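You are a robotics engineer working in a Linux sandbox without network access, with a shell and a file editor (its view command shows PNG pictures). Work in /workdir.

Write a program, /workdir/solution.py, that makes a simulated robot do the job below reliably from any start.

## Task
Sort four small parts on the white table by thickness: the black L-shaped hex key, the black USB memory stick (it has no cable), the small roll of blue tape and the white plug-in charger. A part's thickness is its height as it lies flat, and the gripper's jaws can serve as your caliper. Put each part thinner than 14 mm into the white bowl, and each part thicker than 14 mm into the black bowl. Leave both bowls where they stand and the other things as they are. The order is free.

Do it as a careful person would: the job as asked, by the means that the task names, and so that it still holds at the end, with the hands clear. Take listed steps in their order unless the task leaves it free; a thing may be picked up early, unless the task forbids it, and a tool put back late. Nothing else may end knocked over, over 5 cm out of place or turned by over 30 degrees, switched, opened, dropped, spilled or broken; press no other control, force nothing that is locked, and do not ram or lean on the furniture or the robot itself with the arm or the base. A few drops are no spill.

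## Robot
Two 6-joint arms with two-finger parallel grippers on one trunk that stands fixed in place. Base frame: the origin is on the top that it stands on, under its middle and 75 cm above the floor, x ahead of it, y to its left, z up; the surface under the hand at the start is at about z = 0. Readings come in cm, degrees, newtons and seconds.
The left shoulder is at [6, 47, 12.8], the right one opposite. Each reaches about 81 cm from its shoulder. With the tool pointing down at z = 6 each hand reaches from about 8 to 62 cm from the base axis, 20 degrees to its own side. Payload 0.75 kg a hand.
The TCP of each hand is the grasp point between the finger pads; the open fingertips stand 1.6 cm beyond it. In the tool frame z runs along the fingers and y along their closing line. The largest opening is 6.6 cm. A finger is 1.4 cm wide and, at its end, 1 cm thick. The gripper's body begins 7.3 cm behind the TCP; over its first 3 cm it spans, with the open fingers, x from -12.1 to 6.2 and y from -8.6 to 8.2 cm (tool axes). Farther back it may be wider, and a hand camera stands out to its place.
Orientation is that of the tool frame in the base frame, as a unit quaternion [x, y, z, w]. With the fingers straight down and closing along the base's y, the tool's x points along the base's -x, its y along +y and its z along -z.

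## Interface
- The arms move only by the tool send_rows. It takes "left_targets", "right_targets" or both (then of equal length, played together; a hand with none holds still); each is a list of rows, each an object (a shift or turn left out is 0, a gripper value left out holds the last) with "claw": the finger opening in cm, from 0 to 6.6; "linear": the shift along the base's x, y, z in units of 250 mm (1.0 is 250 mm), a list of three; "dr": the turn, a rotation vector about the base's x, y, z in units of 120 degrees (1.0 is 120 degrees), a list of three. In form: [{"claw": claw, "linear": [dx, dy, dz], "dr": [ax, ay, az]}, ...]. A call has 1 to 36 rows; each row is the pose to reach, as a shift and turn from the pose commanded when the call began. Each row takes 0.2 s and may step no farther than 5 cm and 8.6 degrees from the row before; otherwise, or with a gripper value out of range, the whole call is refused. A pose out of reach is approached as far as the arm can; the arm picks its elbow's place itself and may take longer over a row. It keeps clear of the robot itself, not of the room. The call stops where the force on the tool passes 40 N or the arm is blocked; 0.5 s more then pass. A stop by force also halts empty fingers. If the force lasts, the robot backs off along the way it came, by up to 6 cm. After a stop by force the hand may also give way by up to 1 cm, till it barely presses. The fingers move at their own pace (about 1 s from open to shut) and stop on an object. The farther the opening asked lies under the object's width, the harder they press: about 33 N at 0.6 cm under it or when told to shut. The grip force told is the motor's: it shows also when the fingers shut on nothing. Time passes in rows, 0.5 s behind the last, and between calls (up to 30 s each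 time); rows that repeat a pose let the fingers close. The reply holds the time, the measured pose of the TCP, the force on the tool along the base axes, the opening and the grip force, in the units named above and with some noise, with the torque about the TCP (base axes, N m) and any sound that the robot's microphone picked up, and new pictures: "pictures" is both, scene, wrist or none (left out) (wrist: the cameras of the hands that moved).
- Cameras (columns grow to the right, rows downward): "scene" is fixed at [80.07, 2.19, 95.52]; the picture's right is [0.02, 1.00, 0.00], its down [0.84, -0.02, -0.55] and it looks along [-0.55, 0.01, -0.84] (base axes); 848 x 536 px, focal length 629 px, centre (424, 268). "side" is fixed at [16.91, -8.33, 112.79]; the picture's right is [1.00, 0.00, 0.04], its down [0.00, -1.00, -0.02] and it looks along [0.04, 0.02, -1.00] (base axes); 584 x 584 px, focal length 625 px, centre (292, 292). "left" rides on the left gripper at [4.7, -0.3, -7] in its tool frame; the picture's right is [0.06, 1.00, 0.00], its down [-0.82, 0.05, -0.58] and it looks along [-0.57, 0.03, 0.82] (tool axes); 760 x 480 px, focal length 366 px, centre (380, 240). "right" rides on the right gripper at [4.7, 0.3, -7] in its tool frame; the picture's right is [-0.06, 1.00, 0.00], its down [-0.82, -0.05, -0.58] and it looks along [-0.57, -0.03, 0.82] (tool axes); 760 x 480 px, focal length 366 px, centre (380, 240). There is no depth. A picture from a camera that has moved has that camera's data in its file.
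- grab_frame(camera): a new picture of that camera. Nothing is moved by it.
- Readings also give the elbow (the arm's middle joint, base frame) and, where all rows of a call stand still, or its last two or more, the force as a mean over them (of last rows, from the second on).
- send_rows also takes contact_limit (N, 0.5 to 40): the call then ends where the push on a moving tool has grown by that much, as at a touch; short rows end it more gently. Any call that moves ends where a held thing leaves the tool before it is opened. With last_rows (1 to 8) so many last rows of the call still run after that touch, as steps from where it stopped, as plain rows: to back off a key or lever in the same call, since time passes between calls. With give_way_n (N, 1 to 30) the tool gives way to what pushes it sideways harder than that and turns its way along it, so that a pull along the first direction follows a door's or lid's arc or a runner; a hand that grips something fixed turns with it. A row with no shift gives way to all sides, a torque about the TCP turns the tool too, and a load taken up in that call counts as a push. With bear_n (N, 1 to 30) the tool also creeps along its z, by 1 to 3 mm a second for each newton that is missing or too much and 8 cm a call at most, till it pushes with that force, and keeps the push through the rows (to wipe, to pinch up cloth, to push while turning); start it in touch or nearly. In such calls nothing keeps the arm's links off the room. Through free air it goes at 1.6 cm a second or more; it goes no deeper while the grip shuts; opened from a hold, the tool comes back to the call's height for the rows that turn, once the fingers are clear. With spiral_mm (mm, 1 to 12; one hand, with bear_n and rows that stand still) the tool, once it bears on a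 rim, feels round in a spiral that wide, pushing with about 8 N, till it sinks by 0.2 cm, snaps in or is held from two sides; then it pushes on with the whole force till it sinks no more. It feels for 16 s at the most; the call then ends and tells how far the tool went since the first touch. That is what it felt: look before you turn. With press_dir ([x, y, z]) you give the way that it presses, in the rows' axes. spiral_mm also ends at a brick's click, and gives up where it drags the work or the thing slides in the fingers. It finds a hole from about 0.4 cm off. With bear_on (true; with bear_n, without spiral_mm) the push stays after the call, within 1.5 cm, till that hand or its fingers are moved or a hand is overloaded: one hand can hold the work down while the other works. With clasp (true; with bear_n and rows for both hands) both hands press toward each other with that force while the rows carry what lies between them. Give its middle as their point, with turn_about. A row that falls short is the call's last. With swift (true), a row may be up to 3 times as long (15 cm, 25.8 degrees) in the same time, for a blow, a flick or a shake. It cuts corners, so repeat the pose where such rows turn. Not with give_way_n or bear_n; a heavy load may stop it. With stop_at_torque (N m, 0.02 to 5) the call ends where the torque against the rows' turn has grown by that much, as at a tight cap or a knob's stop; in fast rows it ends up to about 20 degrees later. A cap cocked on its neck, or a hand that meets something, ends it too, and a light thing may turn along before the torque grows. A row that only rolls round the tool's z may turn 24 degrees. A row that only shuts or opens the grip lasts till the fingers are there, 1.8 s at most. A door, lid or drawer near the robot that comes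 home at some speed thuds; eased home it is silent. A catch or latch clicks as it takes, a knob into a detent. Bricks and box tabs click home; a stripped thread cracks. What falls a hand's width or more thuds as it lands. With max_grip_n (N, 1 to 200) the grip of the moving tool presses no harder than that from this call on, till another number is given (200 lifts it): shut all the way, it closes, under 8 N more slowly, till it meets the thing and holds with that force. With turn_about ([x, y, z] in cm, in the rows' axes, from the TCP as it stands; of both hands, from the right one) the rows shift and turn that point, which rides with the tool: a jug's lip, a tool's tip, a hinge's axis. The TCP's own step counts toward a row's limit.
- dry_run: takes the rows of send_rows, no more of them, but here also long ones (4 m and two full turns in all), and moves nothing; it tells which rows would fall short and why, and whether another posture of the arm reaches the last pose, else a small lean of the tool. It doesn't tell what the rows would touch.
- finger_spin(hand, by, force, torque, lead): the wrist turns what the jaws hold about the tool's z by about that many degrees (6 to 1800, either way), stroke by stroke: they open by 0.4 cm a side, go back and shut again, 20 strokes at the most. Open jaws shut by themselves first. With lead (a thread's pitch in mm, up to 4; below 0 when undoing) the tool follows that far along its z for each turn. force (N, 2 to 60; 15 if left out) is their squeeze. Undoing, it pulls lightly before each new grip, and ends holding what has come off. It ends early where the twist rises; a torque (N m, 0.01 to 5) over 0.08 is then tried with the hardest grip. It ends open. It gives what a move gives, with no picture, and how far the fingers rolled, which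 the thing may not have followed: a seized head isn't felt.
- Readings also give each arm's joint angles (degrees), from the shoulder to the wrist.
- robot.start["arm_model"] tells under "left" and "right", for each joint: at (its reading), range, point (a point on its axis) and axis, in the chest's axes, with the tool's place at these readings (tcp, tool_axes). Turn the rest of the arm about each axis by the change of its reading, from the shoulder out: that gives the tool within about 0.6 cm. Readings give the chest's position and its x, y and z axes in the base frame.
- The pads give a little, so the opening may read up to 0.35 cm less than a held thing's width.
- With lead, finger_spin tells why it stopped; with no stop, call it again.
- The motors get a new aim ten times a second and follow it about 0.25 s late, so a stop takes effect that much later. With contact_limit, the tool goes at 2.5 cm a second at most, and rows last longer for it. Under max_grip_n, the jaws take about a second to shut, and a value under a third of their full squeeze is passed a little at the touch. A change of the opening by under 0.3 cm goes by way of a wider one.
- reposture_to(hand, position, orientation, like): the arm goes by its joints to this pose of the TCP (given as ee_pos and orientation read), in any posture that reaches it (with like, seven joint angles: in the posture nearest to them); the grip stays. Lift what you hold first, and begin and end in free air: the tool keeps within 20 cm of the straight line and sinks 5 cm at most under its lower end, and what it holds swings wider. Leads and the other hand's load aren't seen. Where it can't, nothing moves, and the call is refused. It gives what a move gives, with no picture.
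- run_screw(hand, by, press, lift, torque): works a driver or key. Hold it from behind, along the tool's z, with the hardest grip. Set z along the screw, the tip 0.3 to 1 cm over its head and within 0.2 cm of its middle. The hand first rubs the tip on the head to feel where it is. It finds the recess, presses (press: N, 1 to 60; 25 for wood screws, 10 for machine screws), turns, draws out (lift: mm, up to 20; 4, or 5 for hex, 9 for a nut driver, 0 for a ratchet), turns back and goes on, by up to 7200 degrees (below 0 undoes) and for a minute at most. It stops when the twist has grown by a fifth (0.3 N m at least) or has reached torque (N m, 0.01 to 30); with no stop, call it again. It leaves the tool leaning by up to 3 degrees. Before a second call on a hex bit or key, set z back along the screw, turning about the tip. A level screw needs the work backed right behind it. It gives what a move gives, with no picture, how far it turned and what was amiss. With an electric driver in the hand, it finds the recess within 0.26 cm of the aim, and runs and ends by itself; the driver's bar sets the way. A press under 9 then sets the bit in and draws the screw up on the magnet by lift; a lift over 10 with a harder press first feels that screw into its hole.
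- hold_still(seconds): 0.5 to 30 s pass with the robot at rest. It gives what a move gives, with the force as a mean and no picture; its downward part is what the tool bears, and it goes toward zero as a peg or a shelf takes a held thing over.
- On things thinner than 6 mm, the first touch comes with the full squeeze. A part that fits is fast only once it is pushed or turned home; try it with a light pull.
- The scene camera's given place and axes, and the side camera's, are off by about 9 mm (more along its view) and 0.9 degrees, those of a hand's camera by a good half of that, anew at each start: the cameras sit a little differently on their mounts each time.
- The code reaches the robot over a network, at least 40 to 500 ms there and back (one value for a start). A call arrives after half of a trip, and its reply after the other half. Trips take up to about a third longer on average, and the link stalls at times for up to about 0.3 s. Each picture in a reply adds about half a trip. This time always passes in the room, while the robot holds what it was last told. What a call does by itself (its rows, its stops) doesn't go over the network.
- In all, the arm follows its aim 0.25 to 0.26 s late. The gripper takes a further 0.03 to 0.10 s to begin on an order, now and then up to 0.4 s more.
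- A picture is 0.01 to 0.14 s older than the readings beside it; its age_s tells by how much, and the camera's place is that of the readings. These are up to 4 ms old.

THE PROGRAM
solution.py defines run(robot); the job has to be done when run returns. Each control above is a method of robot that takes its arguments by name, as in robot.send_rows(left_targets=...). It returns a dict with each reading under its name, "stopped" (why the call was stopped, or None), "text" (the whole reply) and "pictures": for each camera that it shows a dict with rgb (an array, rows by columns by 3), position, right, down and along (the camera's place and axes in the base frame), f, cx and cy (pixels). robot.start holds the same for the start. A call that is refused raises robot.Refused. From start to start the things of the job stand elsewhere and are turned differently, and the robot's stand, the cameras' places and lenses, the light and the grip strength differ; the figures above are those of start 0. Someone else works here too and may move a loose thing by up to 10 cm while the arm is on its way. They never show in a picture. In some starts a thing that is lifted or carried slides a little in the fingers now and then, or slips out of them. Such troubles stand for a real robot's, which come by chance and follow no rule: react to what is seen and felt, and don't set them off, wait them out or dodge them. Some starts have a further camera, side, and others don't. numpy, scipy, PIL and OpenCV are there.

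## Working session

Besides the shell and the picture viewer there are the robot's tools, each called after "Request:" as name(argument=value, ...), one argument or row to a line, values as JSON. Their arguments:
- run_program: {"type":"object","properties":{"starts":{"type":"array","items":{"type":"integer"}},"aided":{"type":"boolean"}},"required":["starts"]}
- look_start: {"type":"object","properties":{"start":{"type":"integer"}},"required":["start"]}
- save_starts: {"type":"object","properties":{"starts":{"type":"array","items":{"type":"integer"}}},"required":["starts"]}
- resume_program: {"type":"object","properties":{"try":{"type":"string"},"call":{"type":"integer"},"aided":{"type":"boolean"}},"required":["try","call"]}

Start 0 reads:
time_s: 0.0
left_ee_pos: [30.01, 46.96, 32.59]
left_orientation: [0.0, 1.0, 0.001, -0.003]
left_force: [0.0, 0.9, 0.5]
left_wrist_torque: [0.03, 0.02, 0.01]
left_finger_gap: 6.6
left_grasp_force: 0.0
left_joint angles: [0.1, -19.3, 0.0, 90.9, -0.1, 108.8, 0.1]
left_elbow: [1.43, 46.93, 43.21]
right_ee_pos: [27.99, -39.11, 35.46]
right_orientation: [0.0, 1.0, -0.002, -0.003]
right_force: [0.8, -0.1, -0.6]
right_wrist_torque: [0.04, 0.0, 0.01]
right_finger_gap: 6.58
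right_grasp_force: 0.1
right_joint angles: [19.7, -18.4, 0.0, 84.2, 0.0, 114.7, 19.7]
right_elbow: [2.59, -48.21, 43.1]
chest position: [-0.0, -0.02, 12.82]
chest axes: [[1.0, 0.0, 0.0], [0.0, 1.0, 0.0], [0.0, 0.0, 1.0]]
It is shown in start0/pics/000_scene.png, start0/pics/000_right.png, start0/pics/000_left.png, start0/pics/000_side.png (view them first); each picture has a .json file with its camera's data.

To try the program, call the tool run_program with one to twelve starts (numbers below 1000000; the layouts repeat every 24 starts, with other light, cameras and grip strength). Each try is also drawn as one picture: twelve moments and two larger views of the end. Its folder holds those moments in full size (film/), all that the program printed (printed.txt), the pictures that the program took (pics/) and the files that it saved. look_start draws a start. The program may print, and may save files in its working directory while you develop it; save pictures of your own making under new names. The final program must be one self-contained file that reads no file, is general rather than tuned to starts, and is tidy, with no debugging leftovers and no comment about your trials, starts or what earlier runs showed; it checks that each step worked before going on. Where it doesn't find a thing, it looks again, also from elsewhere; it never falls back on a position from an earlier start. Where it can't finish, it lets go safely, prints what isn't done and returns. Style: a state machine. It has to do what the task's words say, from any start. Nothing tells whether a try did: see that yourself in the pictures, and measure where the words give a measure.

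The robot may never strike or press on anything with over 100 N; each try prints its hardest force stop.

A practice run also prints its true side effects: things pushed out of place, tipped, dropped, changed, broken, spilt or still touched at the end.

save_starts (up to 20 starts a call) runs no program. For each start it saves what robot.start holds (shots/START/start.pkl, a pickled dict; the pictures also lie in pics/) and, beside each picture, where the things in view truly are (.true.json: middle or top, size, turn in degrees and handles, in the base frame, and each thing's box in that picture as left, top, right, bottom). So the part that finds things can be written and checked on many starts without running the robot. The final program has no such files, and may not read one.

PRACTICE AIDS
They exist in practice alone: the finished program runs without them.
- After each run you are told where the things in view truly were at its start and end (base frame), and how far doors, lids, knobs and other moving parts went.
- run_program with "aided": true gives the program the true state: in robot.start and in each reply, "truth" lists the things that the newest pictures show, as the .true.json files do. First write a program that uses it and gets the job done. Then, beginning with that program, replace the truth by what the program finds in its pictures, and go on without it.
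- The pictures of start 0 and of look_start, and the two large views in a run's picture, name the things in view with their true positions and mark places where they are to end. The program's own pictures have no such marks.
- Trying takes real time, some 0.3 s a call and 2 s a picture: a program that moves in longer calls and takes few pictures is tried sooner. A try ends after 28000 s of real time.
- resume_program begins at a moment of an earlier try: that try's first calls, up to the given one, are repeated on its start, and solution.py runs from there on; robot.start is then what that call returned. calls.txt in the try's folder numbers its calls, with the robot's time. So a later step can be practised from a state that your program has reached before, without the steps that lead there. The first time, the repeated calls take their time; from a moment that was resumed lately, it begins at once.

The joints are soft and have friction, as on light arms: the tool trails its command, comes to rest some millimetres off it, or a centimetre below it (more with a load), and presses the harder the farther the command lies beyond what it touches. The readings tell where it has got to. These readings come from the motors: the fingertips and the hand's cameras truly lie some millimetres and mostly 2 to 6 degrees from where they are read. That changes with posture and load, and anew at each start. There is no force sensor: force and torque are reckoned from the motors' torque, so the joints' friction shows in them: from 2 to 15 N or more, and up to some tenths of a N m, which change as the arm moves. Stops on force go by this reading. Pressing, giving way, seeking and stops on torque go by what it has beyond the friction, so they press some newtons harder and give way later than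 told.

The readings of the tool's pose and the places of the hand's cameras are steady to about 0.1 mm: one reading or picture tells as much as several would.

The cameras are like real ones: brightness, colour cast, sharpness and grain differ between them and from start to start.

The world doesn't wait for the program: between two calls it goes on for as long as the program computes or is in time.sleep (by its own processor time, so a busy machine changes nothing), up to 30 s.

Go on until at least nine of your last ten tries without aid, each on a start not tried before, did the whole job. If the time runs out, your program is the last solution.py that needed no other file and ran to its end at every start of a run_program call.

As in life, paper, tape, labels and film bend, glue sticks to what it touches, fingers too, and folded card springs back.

```bash
cd /workdir; ls -laR . | head -50; cat start0/pics/*.json; nproc; free -g; python3 -V; pip list 2>/dev/null
```

```text
.:
total 16
drwxr-xr-x  4 agent agent 4096 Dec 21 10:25 .
drwxr-xr-x 22 root  root  4096 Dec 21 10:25 ..
drwxr-xr-x  2 agent agent 4096 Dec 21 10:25 pics
drwxr-xr-x  3 agent agent 4096 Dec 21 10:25 start0

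./pics:
total 8
drwxr-xr-x 2 agent agent 4096 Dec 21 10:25 .
drwxr-xr-x 4 agent agent 4096 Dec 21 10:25 ..

./start0:
total 12
drwxr-xr-x 3 agent agent 4096 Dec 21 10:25 .
drwxr-xr-x 4 agent agent 4096 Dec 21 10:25 ..
drwxr-xr-x 2 agent agent 4096 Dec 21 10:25 pics

./start0/pics:
total 1776
drwxr-xr-x 2 agent agent   4096 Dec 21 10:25 .
drwxr-xr-x 3 agent agent   4096 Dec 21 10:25 ..
-rw-r--r-- 1 agent agent    195 Jan  1  1970 000_left.json
-rw-r--r-- 1 agent agent 409178 Jan  1  1970 000_left.png
-rw-r--r-- 1 agent agent    196 Jan  1  1970 000_right.json
-rw-r--r-- 1 agent agent 416101 Jan  1  1970 000_right.png
-rw-r--r-- 1 agent agent    192 Jan  1  1970 000_scene.json
-rw-r--r-- 1 agent agent 547791 Jan  1  1970 000_scene.png
-rw-r--r-- 1 agent agent    194 Jan  1  1970 000_side.json
-rw-r--r-- 1 agent agent 415331 Jan  1  1970 000_side.png
{"position": [25.27, 46.72, 39.61], "right": [-0.0591, 0.9982, 0.0019], "down": [0.8205, 0.0475, 0.5696], "along": [0.5685, 0.0352, -0.8219], "f": 365.5, "cx": 380.0, "cy": 240.0, "age_s": 0.033}{"position": [23.3, -38.93, 42.55], "right": [0.0596, 0.9982, -0.003], "down": [0.8206, -0.0473, 0.5696], "along": [0.5685, -0.0364, -0.8219], "f": 365.5, "cx": 380.0, "cy": 240.0, "age_s": 0.028}{"position": [80.07, 2.19, 95.52], "right": [0.0228, 0.9997, 0.0], "down": [0.8368, -0.0191, -0.5472], "along": [-0.5471, 0.0125, -0.837], "f": 629.4, "cx": 424.0, "cy": 268.0, "age_s": 0.031}{"position": [16.91, -8.33, 112.79], "right": [0.9993, 0.0, 0.0368], "down": [0.0006, -0.9999, -0.0153], "along": [0.0368, 0.0153, -0.9992], "f": 625.3, "cx": 292.0, "cy": 292.0, "age_s": 0.022}2
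               total        used        free      shared  buff/cache   available
Mem:               3           0           3           0           0           3
Swap:              0           0           0
Python 3.13.15
```

View /workdir/start0/pics/000_scene.png

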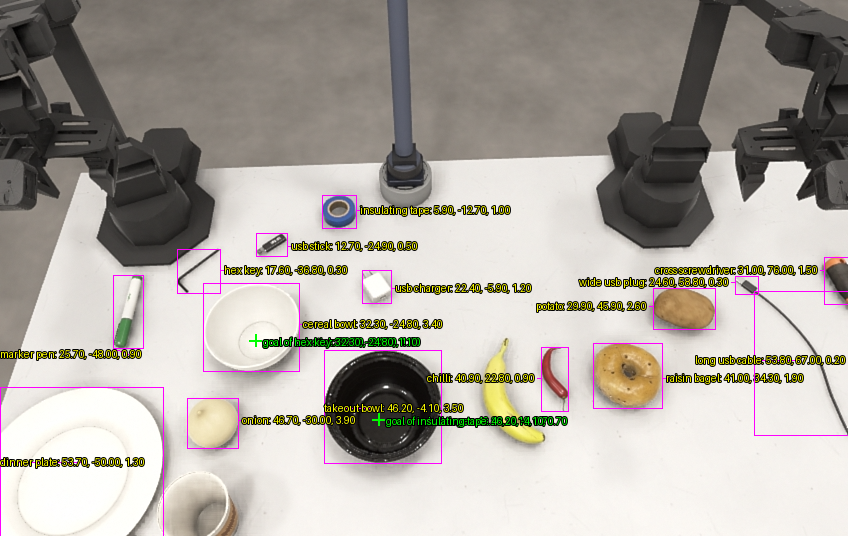

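View /workdir/start0/pics/000_side.png

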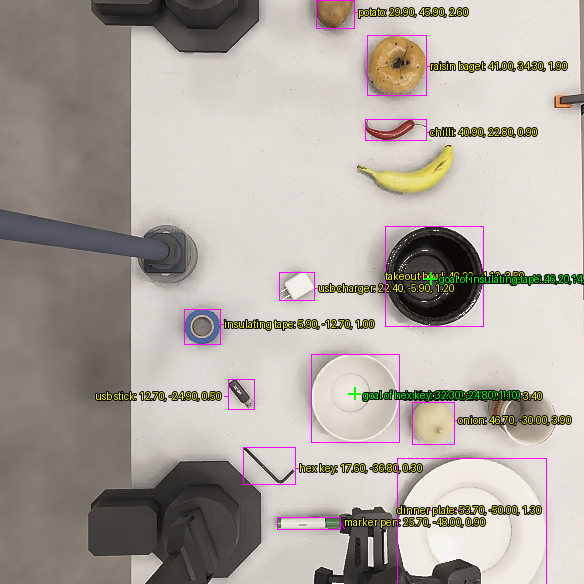

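View /workdir/start0/pics/000_left.png

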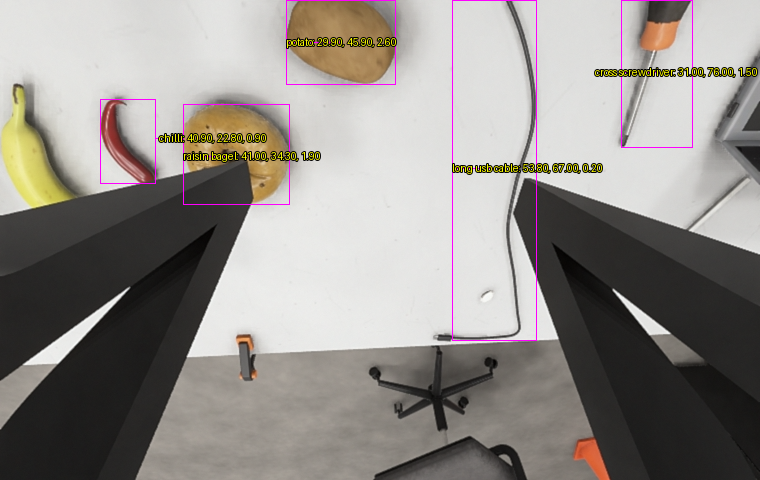

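View /workdir/start0/pics/000_right.png

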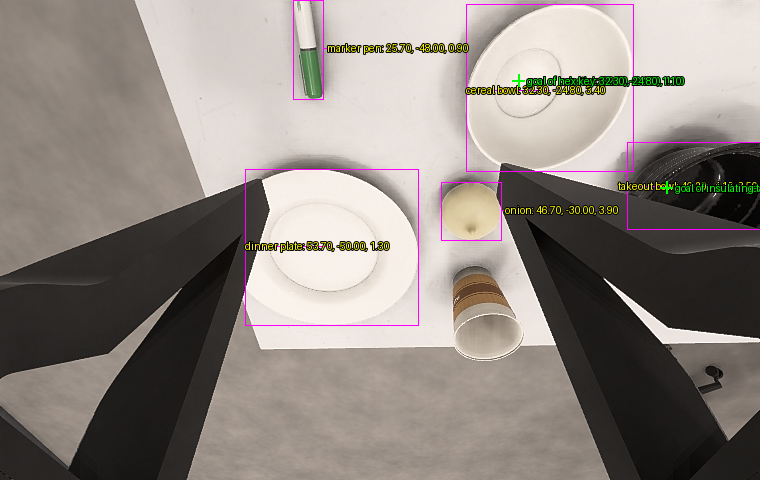

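Request:
save_starts(
  starts=[0,1,2,3,4,5,6,7,8,9,10,11,12,13,14,15,16,17,18,19],
)

```text
shots/0: start.pkl, pics/000_scene.true.json, pics/000_right.true.json, pics/000_left.true.json, pics/000_side.true.json
shots/1: start.pkl, pics/000_scene.true.json, pics/000_right.true.json, pics/000_left.true.json, pics/000_side.true.json
shots/2: start.pkl, pics/000_scene.true.json, pics/000_right.true.json, pics/000_left.true.json, pics/000_side.true.json
shots/3: start.pkl, pics/000_scene.true.json, pics/000_right.true.json, pics/000_left.true.json, pics/000_side.true.json
shots/4: start.pkl, pics/000_scene.true.json, pics/000_right.true.json, pics/000_left.true.json, pics/000_side.true.json
shots/5: start.pkl, pics/000_scene.true.json, pics/000_right.true.json, pics/000_left.true.json, pics/000_side.true.json
shots/6: start.pkl, pics/000_scene.true.json, pics/000_right.true.json, pics/000_left.true.json, pics/000_side.true.json
shots/7: start.pkl, pics/000_scene.true.json, pics/000_right.true.json, pics/000_left.true.json, pics/000_side.true.json
shots/8: start.pkl, pics/000_scene.true.json, pics/000_right.true.json, pics/000_left.true.json, pics/000_side.true.json
shots/9: start.pkl, pics/000_scene.true.json, pics/000_right.true.json, pics/000_left.true.json, pics/000_side.true.json
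shots/10: start.pkl, pics/000_scene.true.json, pics/000_right.true.json, pics/000_left.true.json, pics/000_side.true.json
shots/11: start.pkl, pics/000_scene.true.json, pics/000_right.true.json, pics/000_left.true.json, pics/000_side.true.json
shots/12: start.pkl, pics/000_scene.true.json, pics/000_right.true.json, pics/000_left.true.json, pics/000_side.true.json
shots/13: start.pkl, pics/000_scene.true.json, pics/000_right.true.json, pics/000_left.true.json, pics/000_side.true.json
shots/14: start.pkl, pics/000_scene.true.json, pics/000_right.true.json, pics/000_left.true.json, pics/000_side.true.json
shots/15: start.pkl, pics/000_scene.true.json, pics/000_right.true.json, pics/000_left.true.json, pics/000_side.true.json
shots/16: start.pkl, pics/000_scene.true.json, pics/000_right.true.json, pics/000_left.true.json, pics/000_side.true.json
shots/17: start.pkl, pics/000_scene.true.json, pics/000_right.true.json, pics/000_left.true.json, pics/000_side.true.json
shots/18: start.pkl, pics/000_scene.true.json, pics/000_right.true.json, pics/000_left.true.json, pics/000_side.true.json
shots/19: start.pkl, pics/000_scene.true.json, pics/000_right.true.json, pics/000_left.true.json, pics/000_side.true.json
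```

```bash
cd /workdir; python3 -c "
import numpy, scipy, cv2, PIL; print(numpy.__version__, scipy.__version__, cv2.__version__, PIL.__version__)"; python3 -c "import torch" ; python3 -c "import sklearn"; python3 -c "import matplotlib"; which gcc g++ cc; ls shots shots/0 shots/0/pics; ls $(python3 -c "import numpy,os;print(os.path.dirname(os.path.dirname(numpy.__file__)))")
```

```text
2.3.5 1.16.1 4.12.0 12.3.0
shots:
0
1
10
11
12
13
14
15
16
17
18
19
2
3
4
5
6
7
8
9

shots/0:
pics
start.pkl

shots/0/pics:
000_left.json
000_left.png
000_left.true.json
000_right.json
000_right.png
000_right.true.json
000_scene.json
000_scene.png
000_scene.true.json
000_side.json
000_side.png
000_side.true.json
OpenGL
PIL
__pycache__
absl
absl_py-2.2.2.dist-info
etils
etils-1.12.0.dist-info
fsspec
fsspec-2024.12.0.dist-info
glfw
glfw-2.10.0.dist-info
importlib_resources
importlib_resources-6.4.4.dist-info
mujoco
mujoco-3.10.0.dist-info
mujoco.libs
numpy
numpy-2.3.5.dist-info
numpy.libs
pillow-12.3.0.dist-info
pillow.libs
pyopengl-3.1.10.dist-info
scipy
scipy-1.16.1.dist-info
scipy.libs
typing_extensions-4.15.0.dist-info
typing_extensions.py
zipp
zipp-3.21.0.dist-infoTraceback (most recent call last):
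  File "<string>", line 1, in <module>
    import torch
ModuleNotFoundError: No module named 'torch'
Traceback (most recent call last):
  File "<string>", line 1, in <module>
    import sklearn
ModuleNotFoundError: No module named 'sklearn'
Traceback (most recent call last):
  File "<string>", line 1, in <module>
    import matplotlib
ModuleNotFoundError: No module named 'matplotlib'
which: no gcc in (/usr/local/sbin:/usr/local/bin:/usr/sbin:/usr/bin:/sbin:/bin)
which: no g++ in (/usr/local/sbin:/usr/local/bin:/usr/sbin:/usr/bin:/sbin:/bin)
which: no cc in (/usr/local/sbin:/usr/local/bin:/usr/sbin:/usr/bin:/sbin:/bin)
```

Request:
save_starts(
  starts=[20,21,22,23,24,25,26,27,28,29,30,31,32,33,34,35,36,37,38,39],
)

```text
shots/20: start.pkl, pics/000_scene.true.json, pics/000_right.true.json, pics/000_left.true.json, pics/000_side.true.json
shots/21: start.pkl, pics/000_scene.true.json, pics/000_right.true.json, pics/000_left.true.json, pics/000_side.true.json
shots/22: start.pkl, pics/000_scene.true.json, pics/000_right.true.json, pics/000_left.true.json, pics/000_side.true.json
shots/23: start.pkl, pics/000_scene.true.json, pics/000_right.true.json, pics/000_left.true.json, pics/000_side.true.json
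shots/24: start.pkl, pics/000_scene.true.json, pics/000_right.true.json, pics/000_left.true.json, pics/000_side.true.json
shots/25: start.pkl, pics/000_scene.true.json, pics/000_right.true.json, pics/000_left.true.json, pics/000_side.true.json
shots/26: start.pkl, pics/000_scene.true.json, pics/000_right.true.json, pics/000_left.true.json, pics/000_side.true.json
shots/27: start.pkl, pics/000_scene.true.json, pics/000_right.true.json, pics/000_left.true.json, pics/000_side.true.json
shots/28: start.pkl, pics/000_scene.true.json, pics/000_right.true.json, pics/000_left.true.json, pics/000_side.true.json
shots/29: start.pkl, pics/000_scene.true.json, pics/000_right.true.json, pics/000_left.true.json, pics/000_side.true.json
shots/30: start.pkl, pics/000_scene.true.json, pics/000_right.true.json, pics/000_left.true.json, pics/000_side.true.json
shots/31: start.pkl, pics/000_scene.true.json, pics/000_right.true.json, pics/000_left.true.json, pics/000_side.true.json
shots/32: start.pkl, pics/000_scene.true.json, pics/000_right.true.json, pics/000_left.true.json, pics/000_side.true.json
shots/33: start.pkl, pics/000_scene.true.json, pics/000_right.true.json, pics/000_left.true.json, pics/000_side.true.json
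shots/34: start.pkl, pics/000_scene.true.json, pics/000_right.true.json, pics/000_left.true.json, pics/000_side.true.json
shots/35: start.pkl, pics/000_scene.true.json, pics/000_right.true.json, pics/000_left.true.json, pics/000_side.true.json
shots/36: start.pkl, pics/000_scene.true.json, pics/000_right.true.json, pics/000_left.true.json, pics/000_side.true.json
shots/37: start.pkl, pics/000_scene.true.json, pics/000_right.true.json, pics/000_left.true.json, pics/000_side.true.json
shots/38: start.pkl, pics/000_scene.true.json, pics/000_right.true.json, pics/000_left.true.json, pics/000_side.true.json
shots/39: start.pkl, pics/000_scene.true.json, pics/000_right.true.json, pics/000_left.true.json, pics/000_side.true.json
```

```bash
cd /workdir; cat shots/0/pics/000_scene.true.json; echo; python3 -c "
import pickle
s=pickle.load(open('shots/0/start.pkl','rb'))
for k,v in s.items():
    if k=='pictures':
        for c,p in v.items(): print(c,{a:(b if a!='rgb' else b.shape) for a,b in p.items()})
    else: print(k,repr(v))
"
```

```text
{"time_s": 0.0, "things": [{"name": "usb stick", "centre": [12.7, -24.9, 0.5], "size": [5.8, 1.8, 0.9], "yaw": -52.0, "tilt": 0, "foot_top_z": [0.0, 0.9], "box": [256, 233, 287, 256]}, {"name": "cereal bowl", "centre": [32.3, -24.8, 3.4], "size": [15.0, 14.8, 6.8], "yaw": -9.0, "tilt": 0, "foot_top_z": [0.0, 6.8], "box": [203, 283, 299, 371]}, {"name": "usb charger", "centre": [22.4, -5.9, 1.2], "size": [6.0, 3.6, 2.4], "yaw": -150.0, "tilt": 0, "foot_top_z": [0.0, 2.4], "box": [362, 270, 391, 303]}, {"name": "takeout bowl", "centre": [46.2, -4.1, 3.5], "size": [17.1, 17.1, 7.0], "yaw": 100.0, "tilt": 0, "foot_top_z": [0.0, 7.0], "box": [324, 350, 441, 463]}, {"name": "insulating tape", "centre": [5.9, -12.7, 1.0], "size": [6.2, 6.2, 1.9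], "yaw": -40.0, "tilt": 0, "foot_top_z": [0.0, 1.9], "box": [322, 195, 356, 228]}, {"name": "hex key", "centre": [17.6, -36.8, 0.3], "size": [9.5, 3.6, 0.5], "yaw": -45.0, "tilt": 0, "foot_top_z": [0.0, 0.5], "handles": [[15.9, -37.2, 0.3]], "box": [177, 249, 220, 293]}, {"name": "potato", "centre": [29.9, 45.9, 2.6], "size": [9.5, 6.4, 5.2], "yaw": 70.0, "tilt": 0, "foot_top_z": [0.0, 5.2], "box": [653, 288, 715, 329]}, {"name": "wide usb plug", "centre": [24.6, 58.8, 0.3], "size": [3.6, 1.5, 0.7], "yaw": -140.0, "tilt": 0, "foot_top_z": [0.0, 0.7], "box": [735, 276, 758, 294]}, {"name": "raisin bagel", "centre": [41.0, 34.3, 1.9], "corners": [[39.3, 39.2, 1.5], [36.1, 31.9, 1.6], [43.1, 29.5, 2.1], [45.8, 36.3, 2.1]], "top_z": 4.2, "box": [593, 343, 662, 408]}, {"name": "marker pen", "centre": [25.7, -48.0, 0.9], "size": [13.5, 2.0, 1.8], "yaw": 0.0, "tilt": 0, "foot_top_z": [0.0, 1.8], "box": [113, 275, 143, 348]}, {"name": "onion", "centre": [46.7, -30.0, 3.9], "size": [7.4, 7.4, 7.8], "yaw": 10.0, "tilt": 0, "foot_top_z": [0.0, 7.8], "box": [187, 398, 238, 448]}, {"name": "chilli", "centre": [40.9, 22.8, 0.9], "size": [11.0, 3.7, 1.8], "yaw": 0.0, "tilt": 1, "foot_top_z": [-0.1, 1.9], "box": [541, 347, 568, 411]}, {"name": "cross screwdriver", "centre": [31.0, 76.0, 1.5], "size": [20.4, 3.4, 3.1], "yaw": 8.0, "tilt": 0, "foot_top_z": [0.0, 3.1], "handles": [[25.4, 75.2, 1.5]], "box": [824, 257, 848, 304]}, {"name": "dinner plate", "centre": [53.7, -50.0, 1.3], "size": [27.0, 26.6, 2.5], "yaw": 0.0, "tilt": 0, "foot_top_z": [0.0, 2.5], "box": [0, 387, 163, 536]}, {"name": "long usb cable", "centre": [53.8, 67.0, 0.2], "corners": [[73.6, 72.4, 0.2], [26.0, 60.0, 0.2], [26.0, 60.0, 0.2], [73.8, 61.5, 0.2]], "top_z": 0.2, "box": [754, 291, 848, 435]}]}
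stopped None
text 'time_s: 0.0\nleft_ee_pos: [30.01, 46.96, 32.59]\nleft_orientation: [0.0, 1.0, 0.001, -0.003]\nleft_force: [0.0, 0.9, 0.5]\nleft_wrist_torque: [0.03, 0.02, 0.01]\nleft_finger_gap: 6.6\nleft_grasp_force: 0.0\nleft_joint angles: [0.1, -19.3, 0.0, 90.9, -0.1, 108.8, 0.1]\nleft_elbow: [1.43, 46.93, 43.21]\nright_ee_pos: [27.99, -39.11, 35.46]\nright_orientation: [0.0, 1.0, -0.002, -0.003]\nright_force: [0.8, -0.1, -0.6]\nright_wrist_torque: [0.04, 0.0, 0.01]\nright_finger_gap: 6.58\nright_grasp_force: 0.1\nright_joint angles: [19.7, -18.4, 0.0, 84.2, 0.0, 114.7, 19.7]\nright_elbow: [2.59, -48.21, 43.1]\nchest position: [-0.0, -0.02, 12.82]\nchest axes: [[1.0, 0.0, 0.0], [0.0, 1.0, 0.0], [0.0, 0.0, 1.0]]'
time_s 0.0
left_ee_pos [30.01, 46.96, 32.59]
left_orientation [0.0, 1.0, 0.001, -0.003]
left_force [0.0, 0.9, 0.5]
left_wrist_torque [0.03, 0.02, 0.01]
left_finger_gap 6.6
left_grasp_force 0.0
left_joint angles [0.1, -19.3, 0.0, 90.9, -0.1, 108.8, 0.1]
left_elbow [1.43, 46.93, 43.21]
right_ee_pos [27.99, -39.11, 35.46]
right_orientation [0.0, 1.0, -0.002, -0.003]
right_force [0.8, -0.1, -0.6]
right_wrist_torque [0.04, 0.0, 0.01]
right_finger_gap 6.58
right_grasp_force 0.1
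right_joint angles [19.7, -18.4, 0.0, 84.2, 0.0, 114.7, 19.7]
right_elbow [2.59, -48.21, 43.1]
chest position [-0.0, -0.02, 12.82]
chest axes [[1.0, 0.0, 0.0], [0.0, 1.0, 0.0], [0.0, 0.0, 1.0]]
scene {'position': array([80.07,  2.19, 95.52]), 'right': array([0.0228, 0.9997, 0.    ]), 'down': array([ 0.8368, -0.0191, -0.5472]), 'along': array([-0.5471,  0.0125, -0.837 ]), 'f': 629.4, 'cx': 424.0, 'cy': 268.0, 'age_s': 0.031, 'rgb': (536, 848, 3)}
right {'position': array([ 23.3 , -38.93,  42.55]), 'right': array([ 0.0596,  0.9982, -0.003 ]), 'down': array([ 0.8206, -0.0473,  0.5696]), 'along': array([ 0.5685, -0.0364, -0.8219]), 'f': 365.5, 'cx': 380.0, 'cy': 240.0, 'age_s': 0.028, 'rgb': (480, 760, 3)}
left {'position': array([25.27, 46.72, 39.61]), 'right': array([-0.0591,  0.9982,  0.0019]), 'down': array([0.8205, 0.0475, 0.5696]), 'along': array([ 0.5685,  0.0352, -0.8219]), 'f': 365.5, 'cx': 380.0, 'cy': 240.0, 'age_s': 0.033, 'rgb': (480, 760, 3)}
side {'position': array([ 16.91,  -8.33, 112.79]), 'right': array([0.9993, 0.    , 0.0368]), 'down': array([ 6.000e-04, -9.999e-01, -1.530e-02]), 'along': array([ 0.0368,  0.0153, -0.9992]), 'f': 625.3, 'cx': 292.0, 'cy': 292.0, 'age_s': 0.022, 'rgb': (584, 584, 3)}
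arm_model {'left': {'at': [0.15, -19.3, 0.0, 90.89, -0.07, 108.85, 0.06], 'range': [[-175.0, 175.0], [-104.0, 70.0], [0.0, 0.0], [2.0, 178.0], [-175.0, 175.0], [-105.0, 126.0], [-175.0, 175.0]], 'point': [[6.0, 47.0, -4.8], [6.0, 47.0, 0.0], [6.0, 47.0, 0.0], [1.7, 47.01, 30.29], [20.68, 46.96, 36.6], [30.17, 46.94, 39.76], [30.09, 46.95, 29.29]], 'axis': [[0.0, 0.0, -1.0], [0.0026, 1.0, 0.0], [0.0, 0.0, 0.0], [0.0026, 1.0, 0.0], [-0.9488, 0.0025, -0.3159], [0.0022, 1.0, 0.0012], [0.0076, -0.0012, 1.0]], 'slides': [False, False, False, False, False, False, False], 'tcp': [30.02, 46.96, 19.79], 'tool_axes': [[-1.0, 0.0004, 0.0068], [0.0004, 1.0, 0.0012], [-0.0068, 0.0012, -1.0]]}, 'right': {'at': [19.74, -18.44, 0.0, 84.24, -0.01, 114.66, 19.66], 'range': [[-175.0, 175.0], [-104.0, 70.0], [0.0, 0.0], [2.0, 178.0], [-175.0, 175.0], [-105.0, 126.0], [-175.0, 175.0]], 'point': [[6.0, -47.0, -4.8], [6.0, -47.0, 0.0], [6.0, -47.0, 0.0], [2.39, -48.3, 30.35], [19.56, -42.13, 38.55], [28.14, -39.05, 42.65], [28.06, -39.08, 32.17]], 'axis': [[0.0, 0.0, 1.0], [-0.3378, 0.9412, 0.0], [0.0, 0.0, 0.0], [-0.3378, 0.9412, 0.0], [0.8585, 0.3081, 0.4099], [-0.3377, 0.9412, -0.0002], [-0.0075, -0.0029, -1.0]], 'slides': [False, False, False, False, False, False, False], 'tcp': [28.0, -39.11, 22.67], 'tool_axes': [[-1.0, -0.0006, 0.0067], [-0.0006, 1.0, -0.0029], [-0.0067, -0.0029, -1.0]]}}
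```

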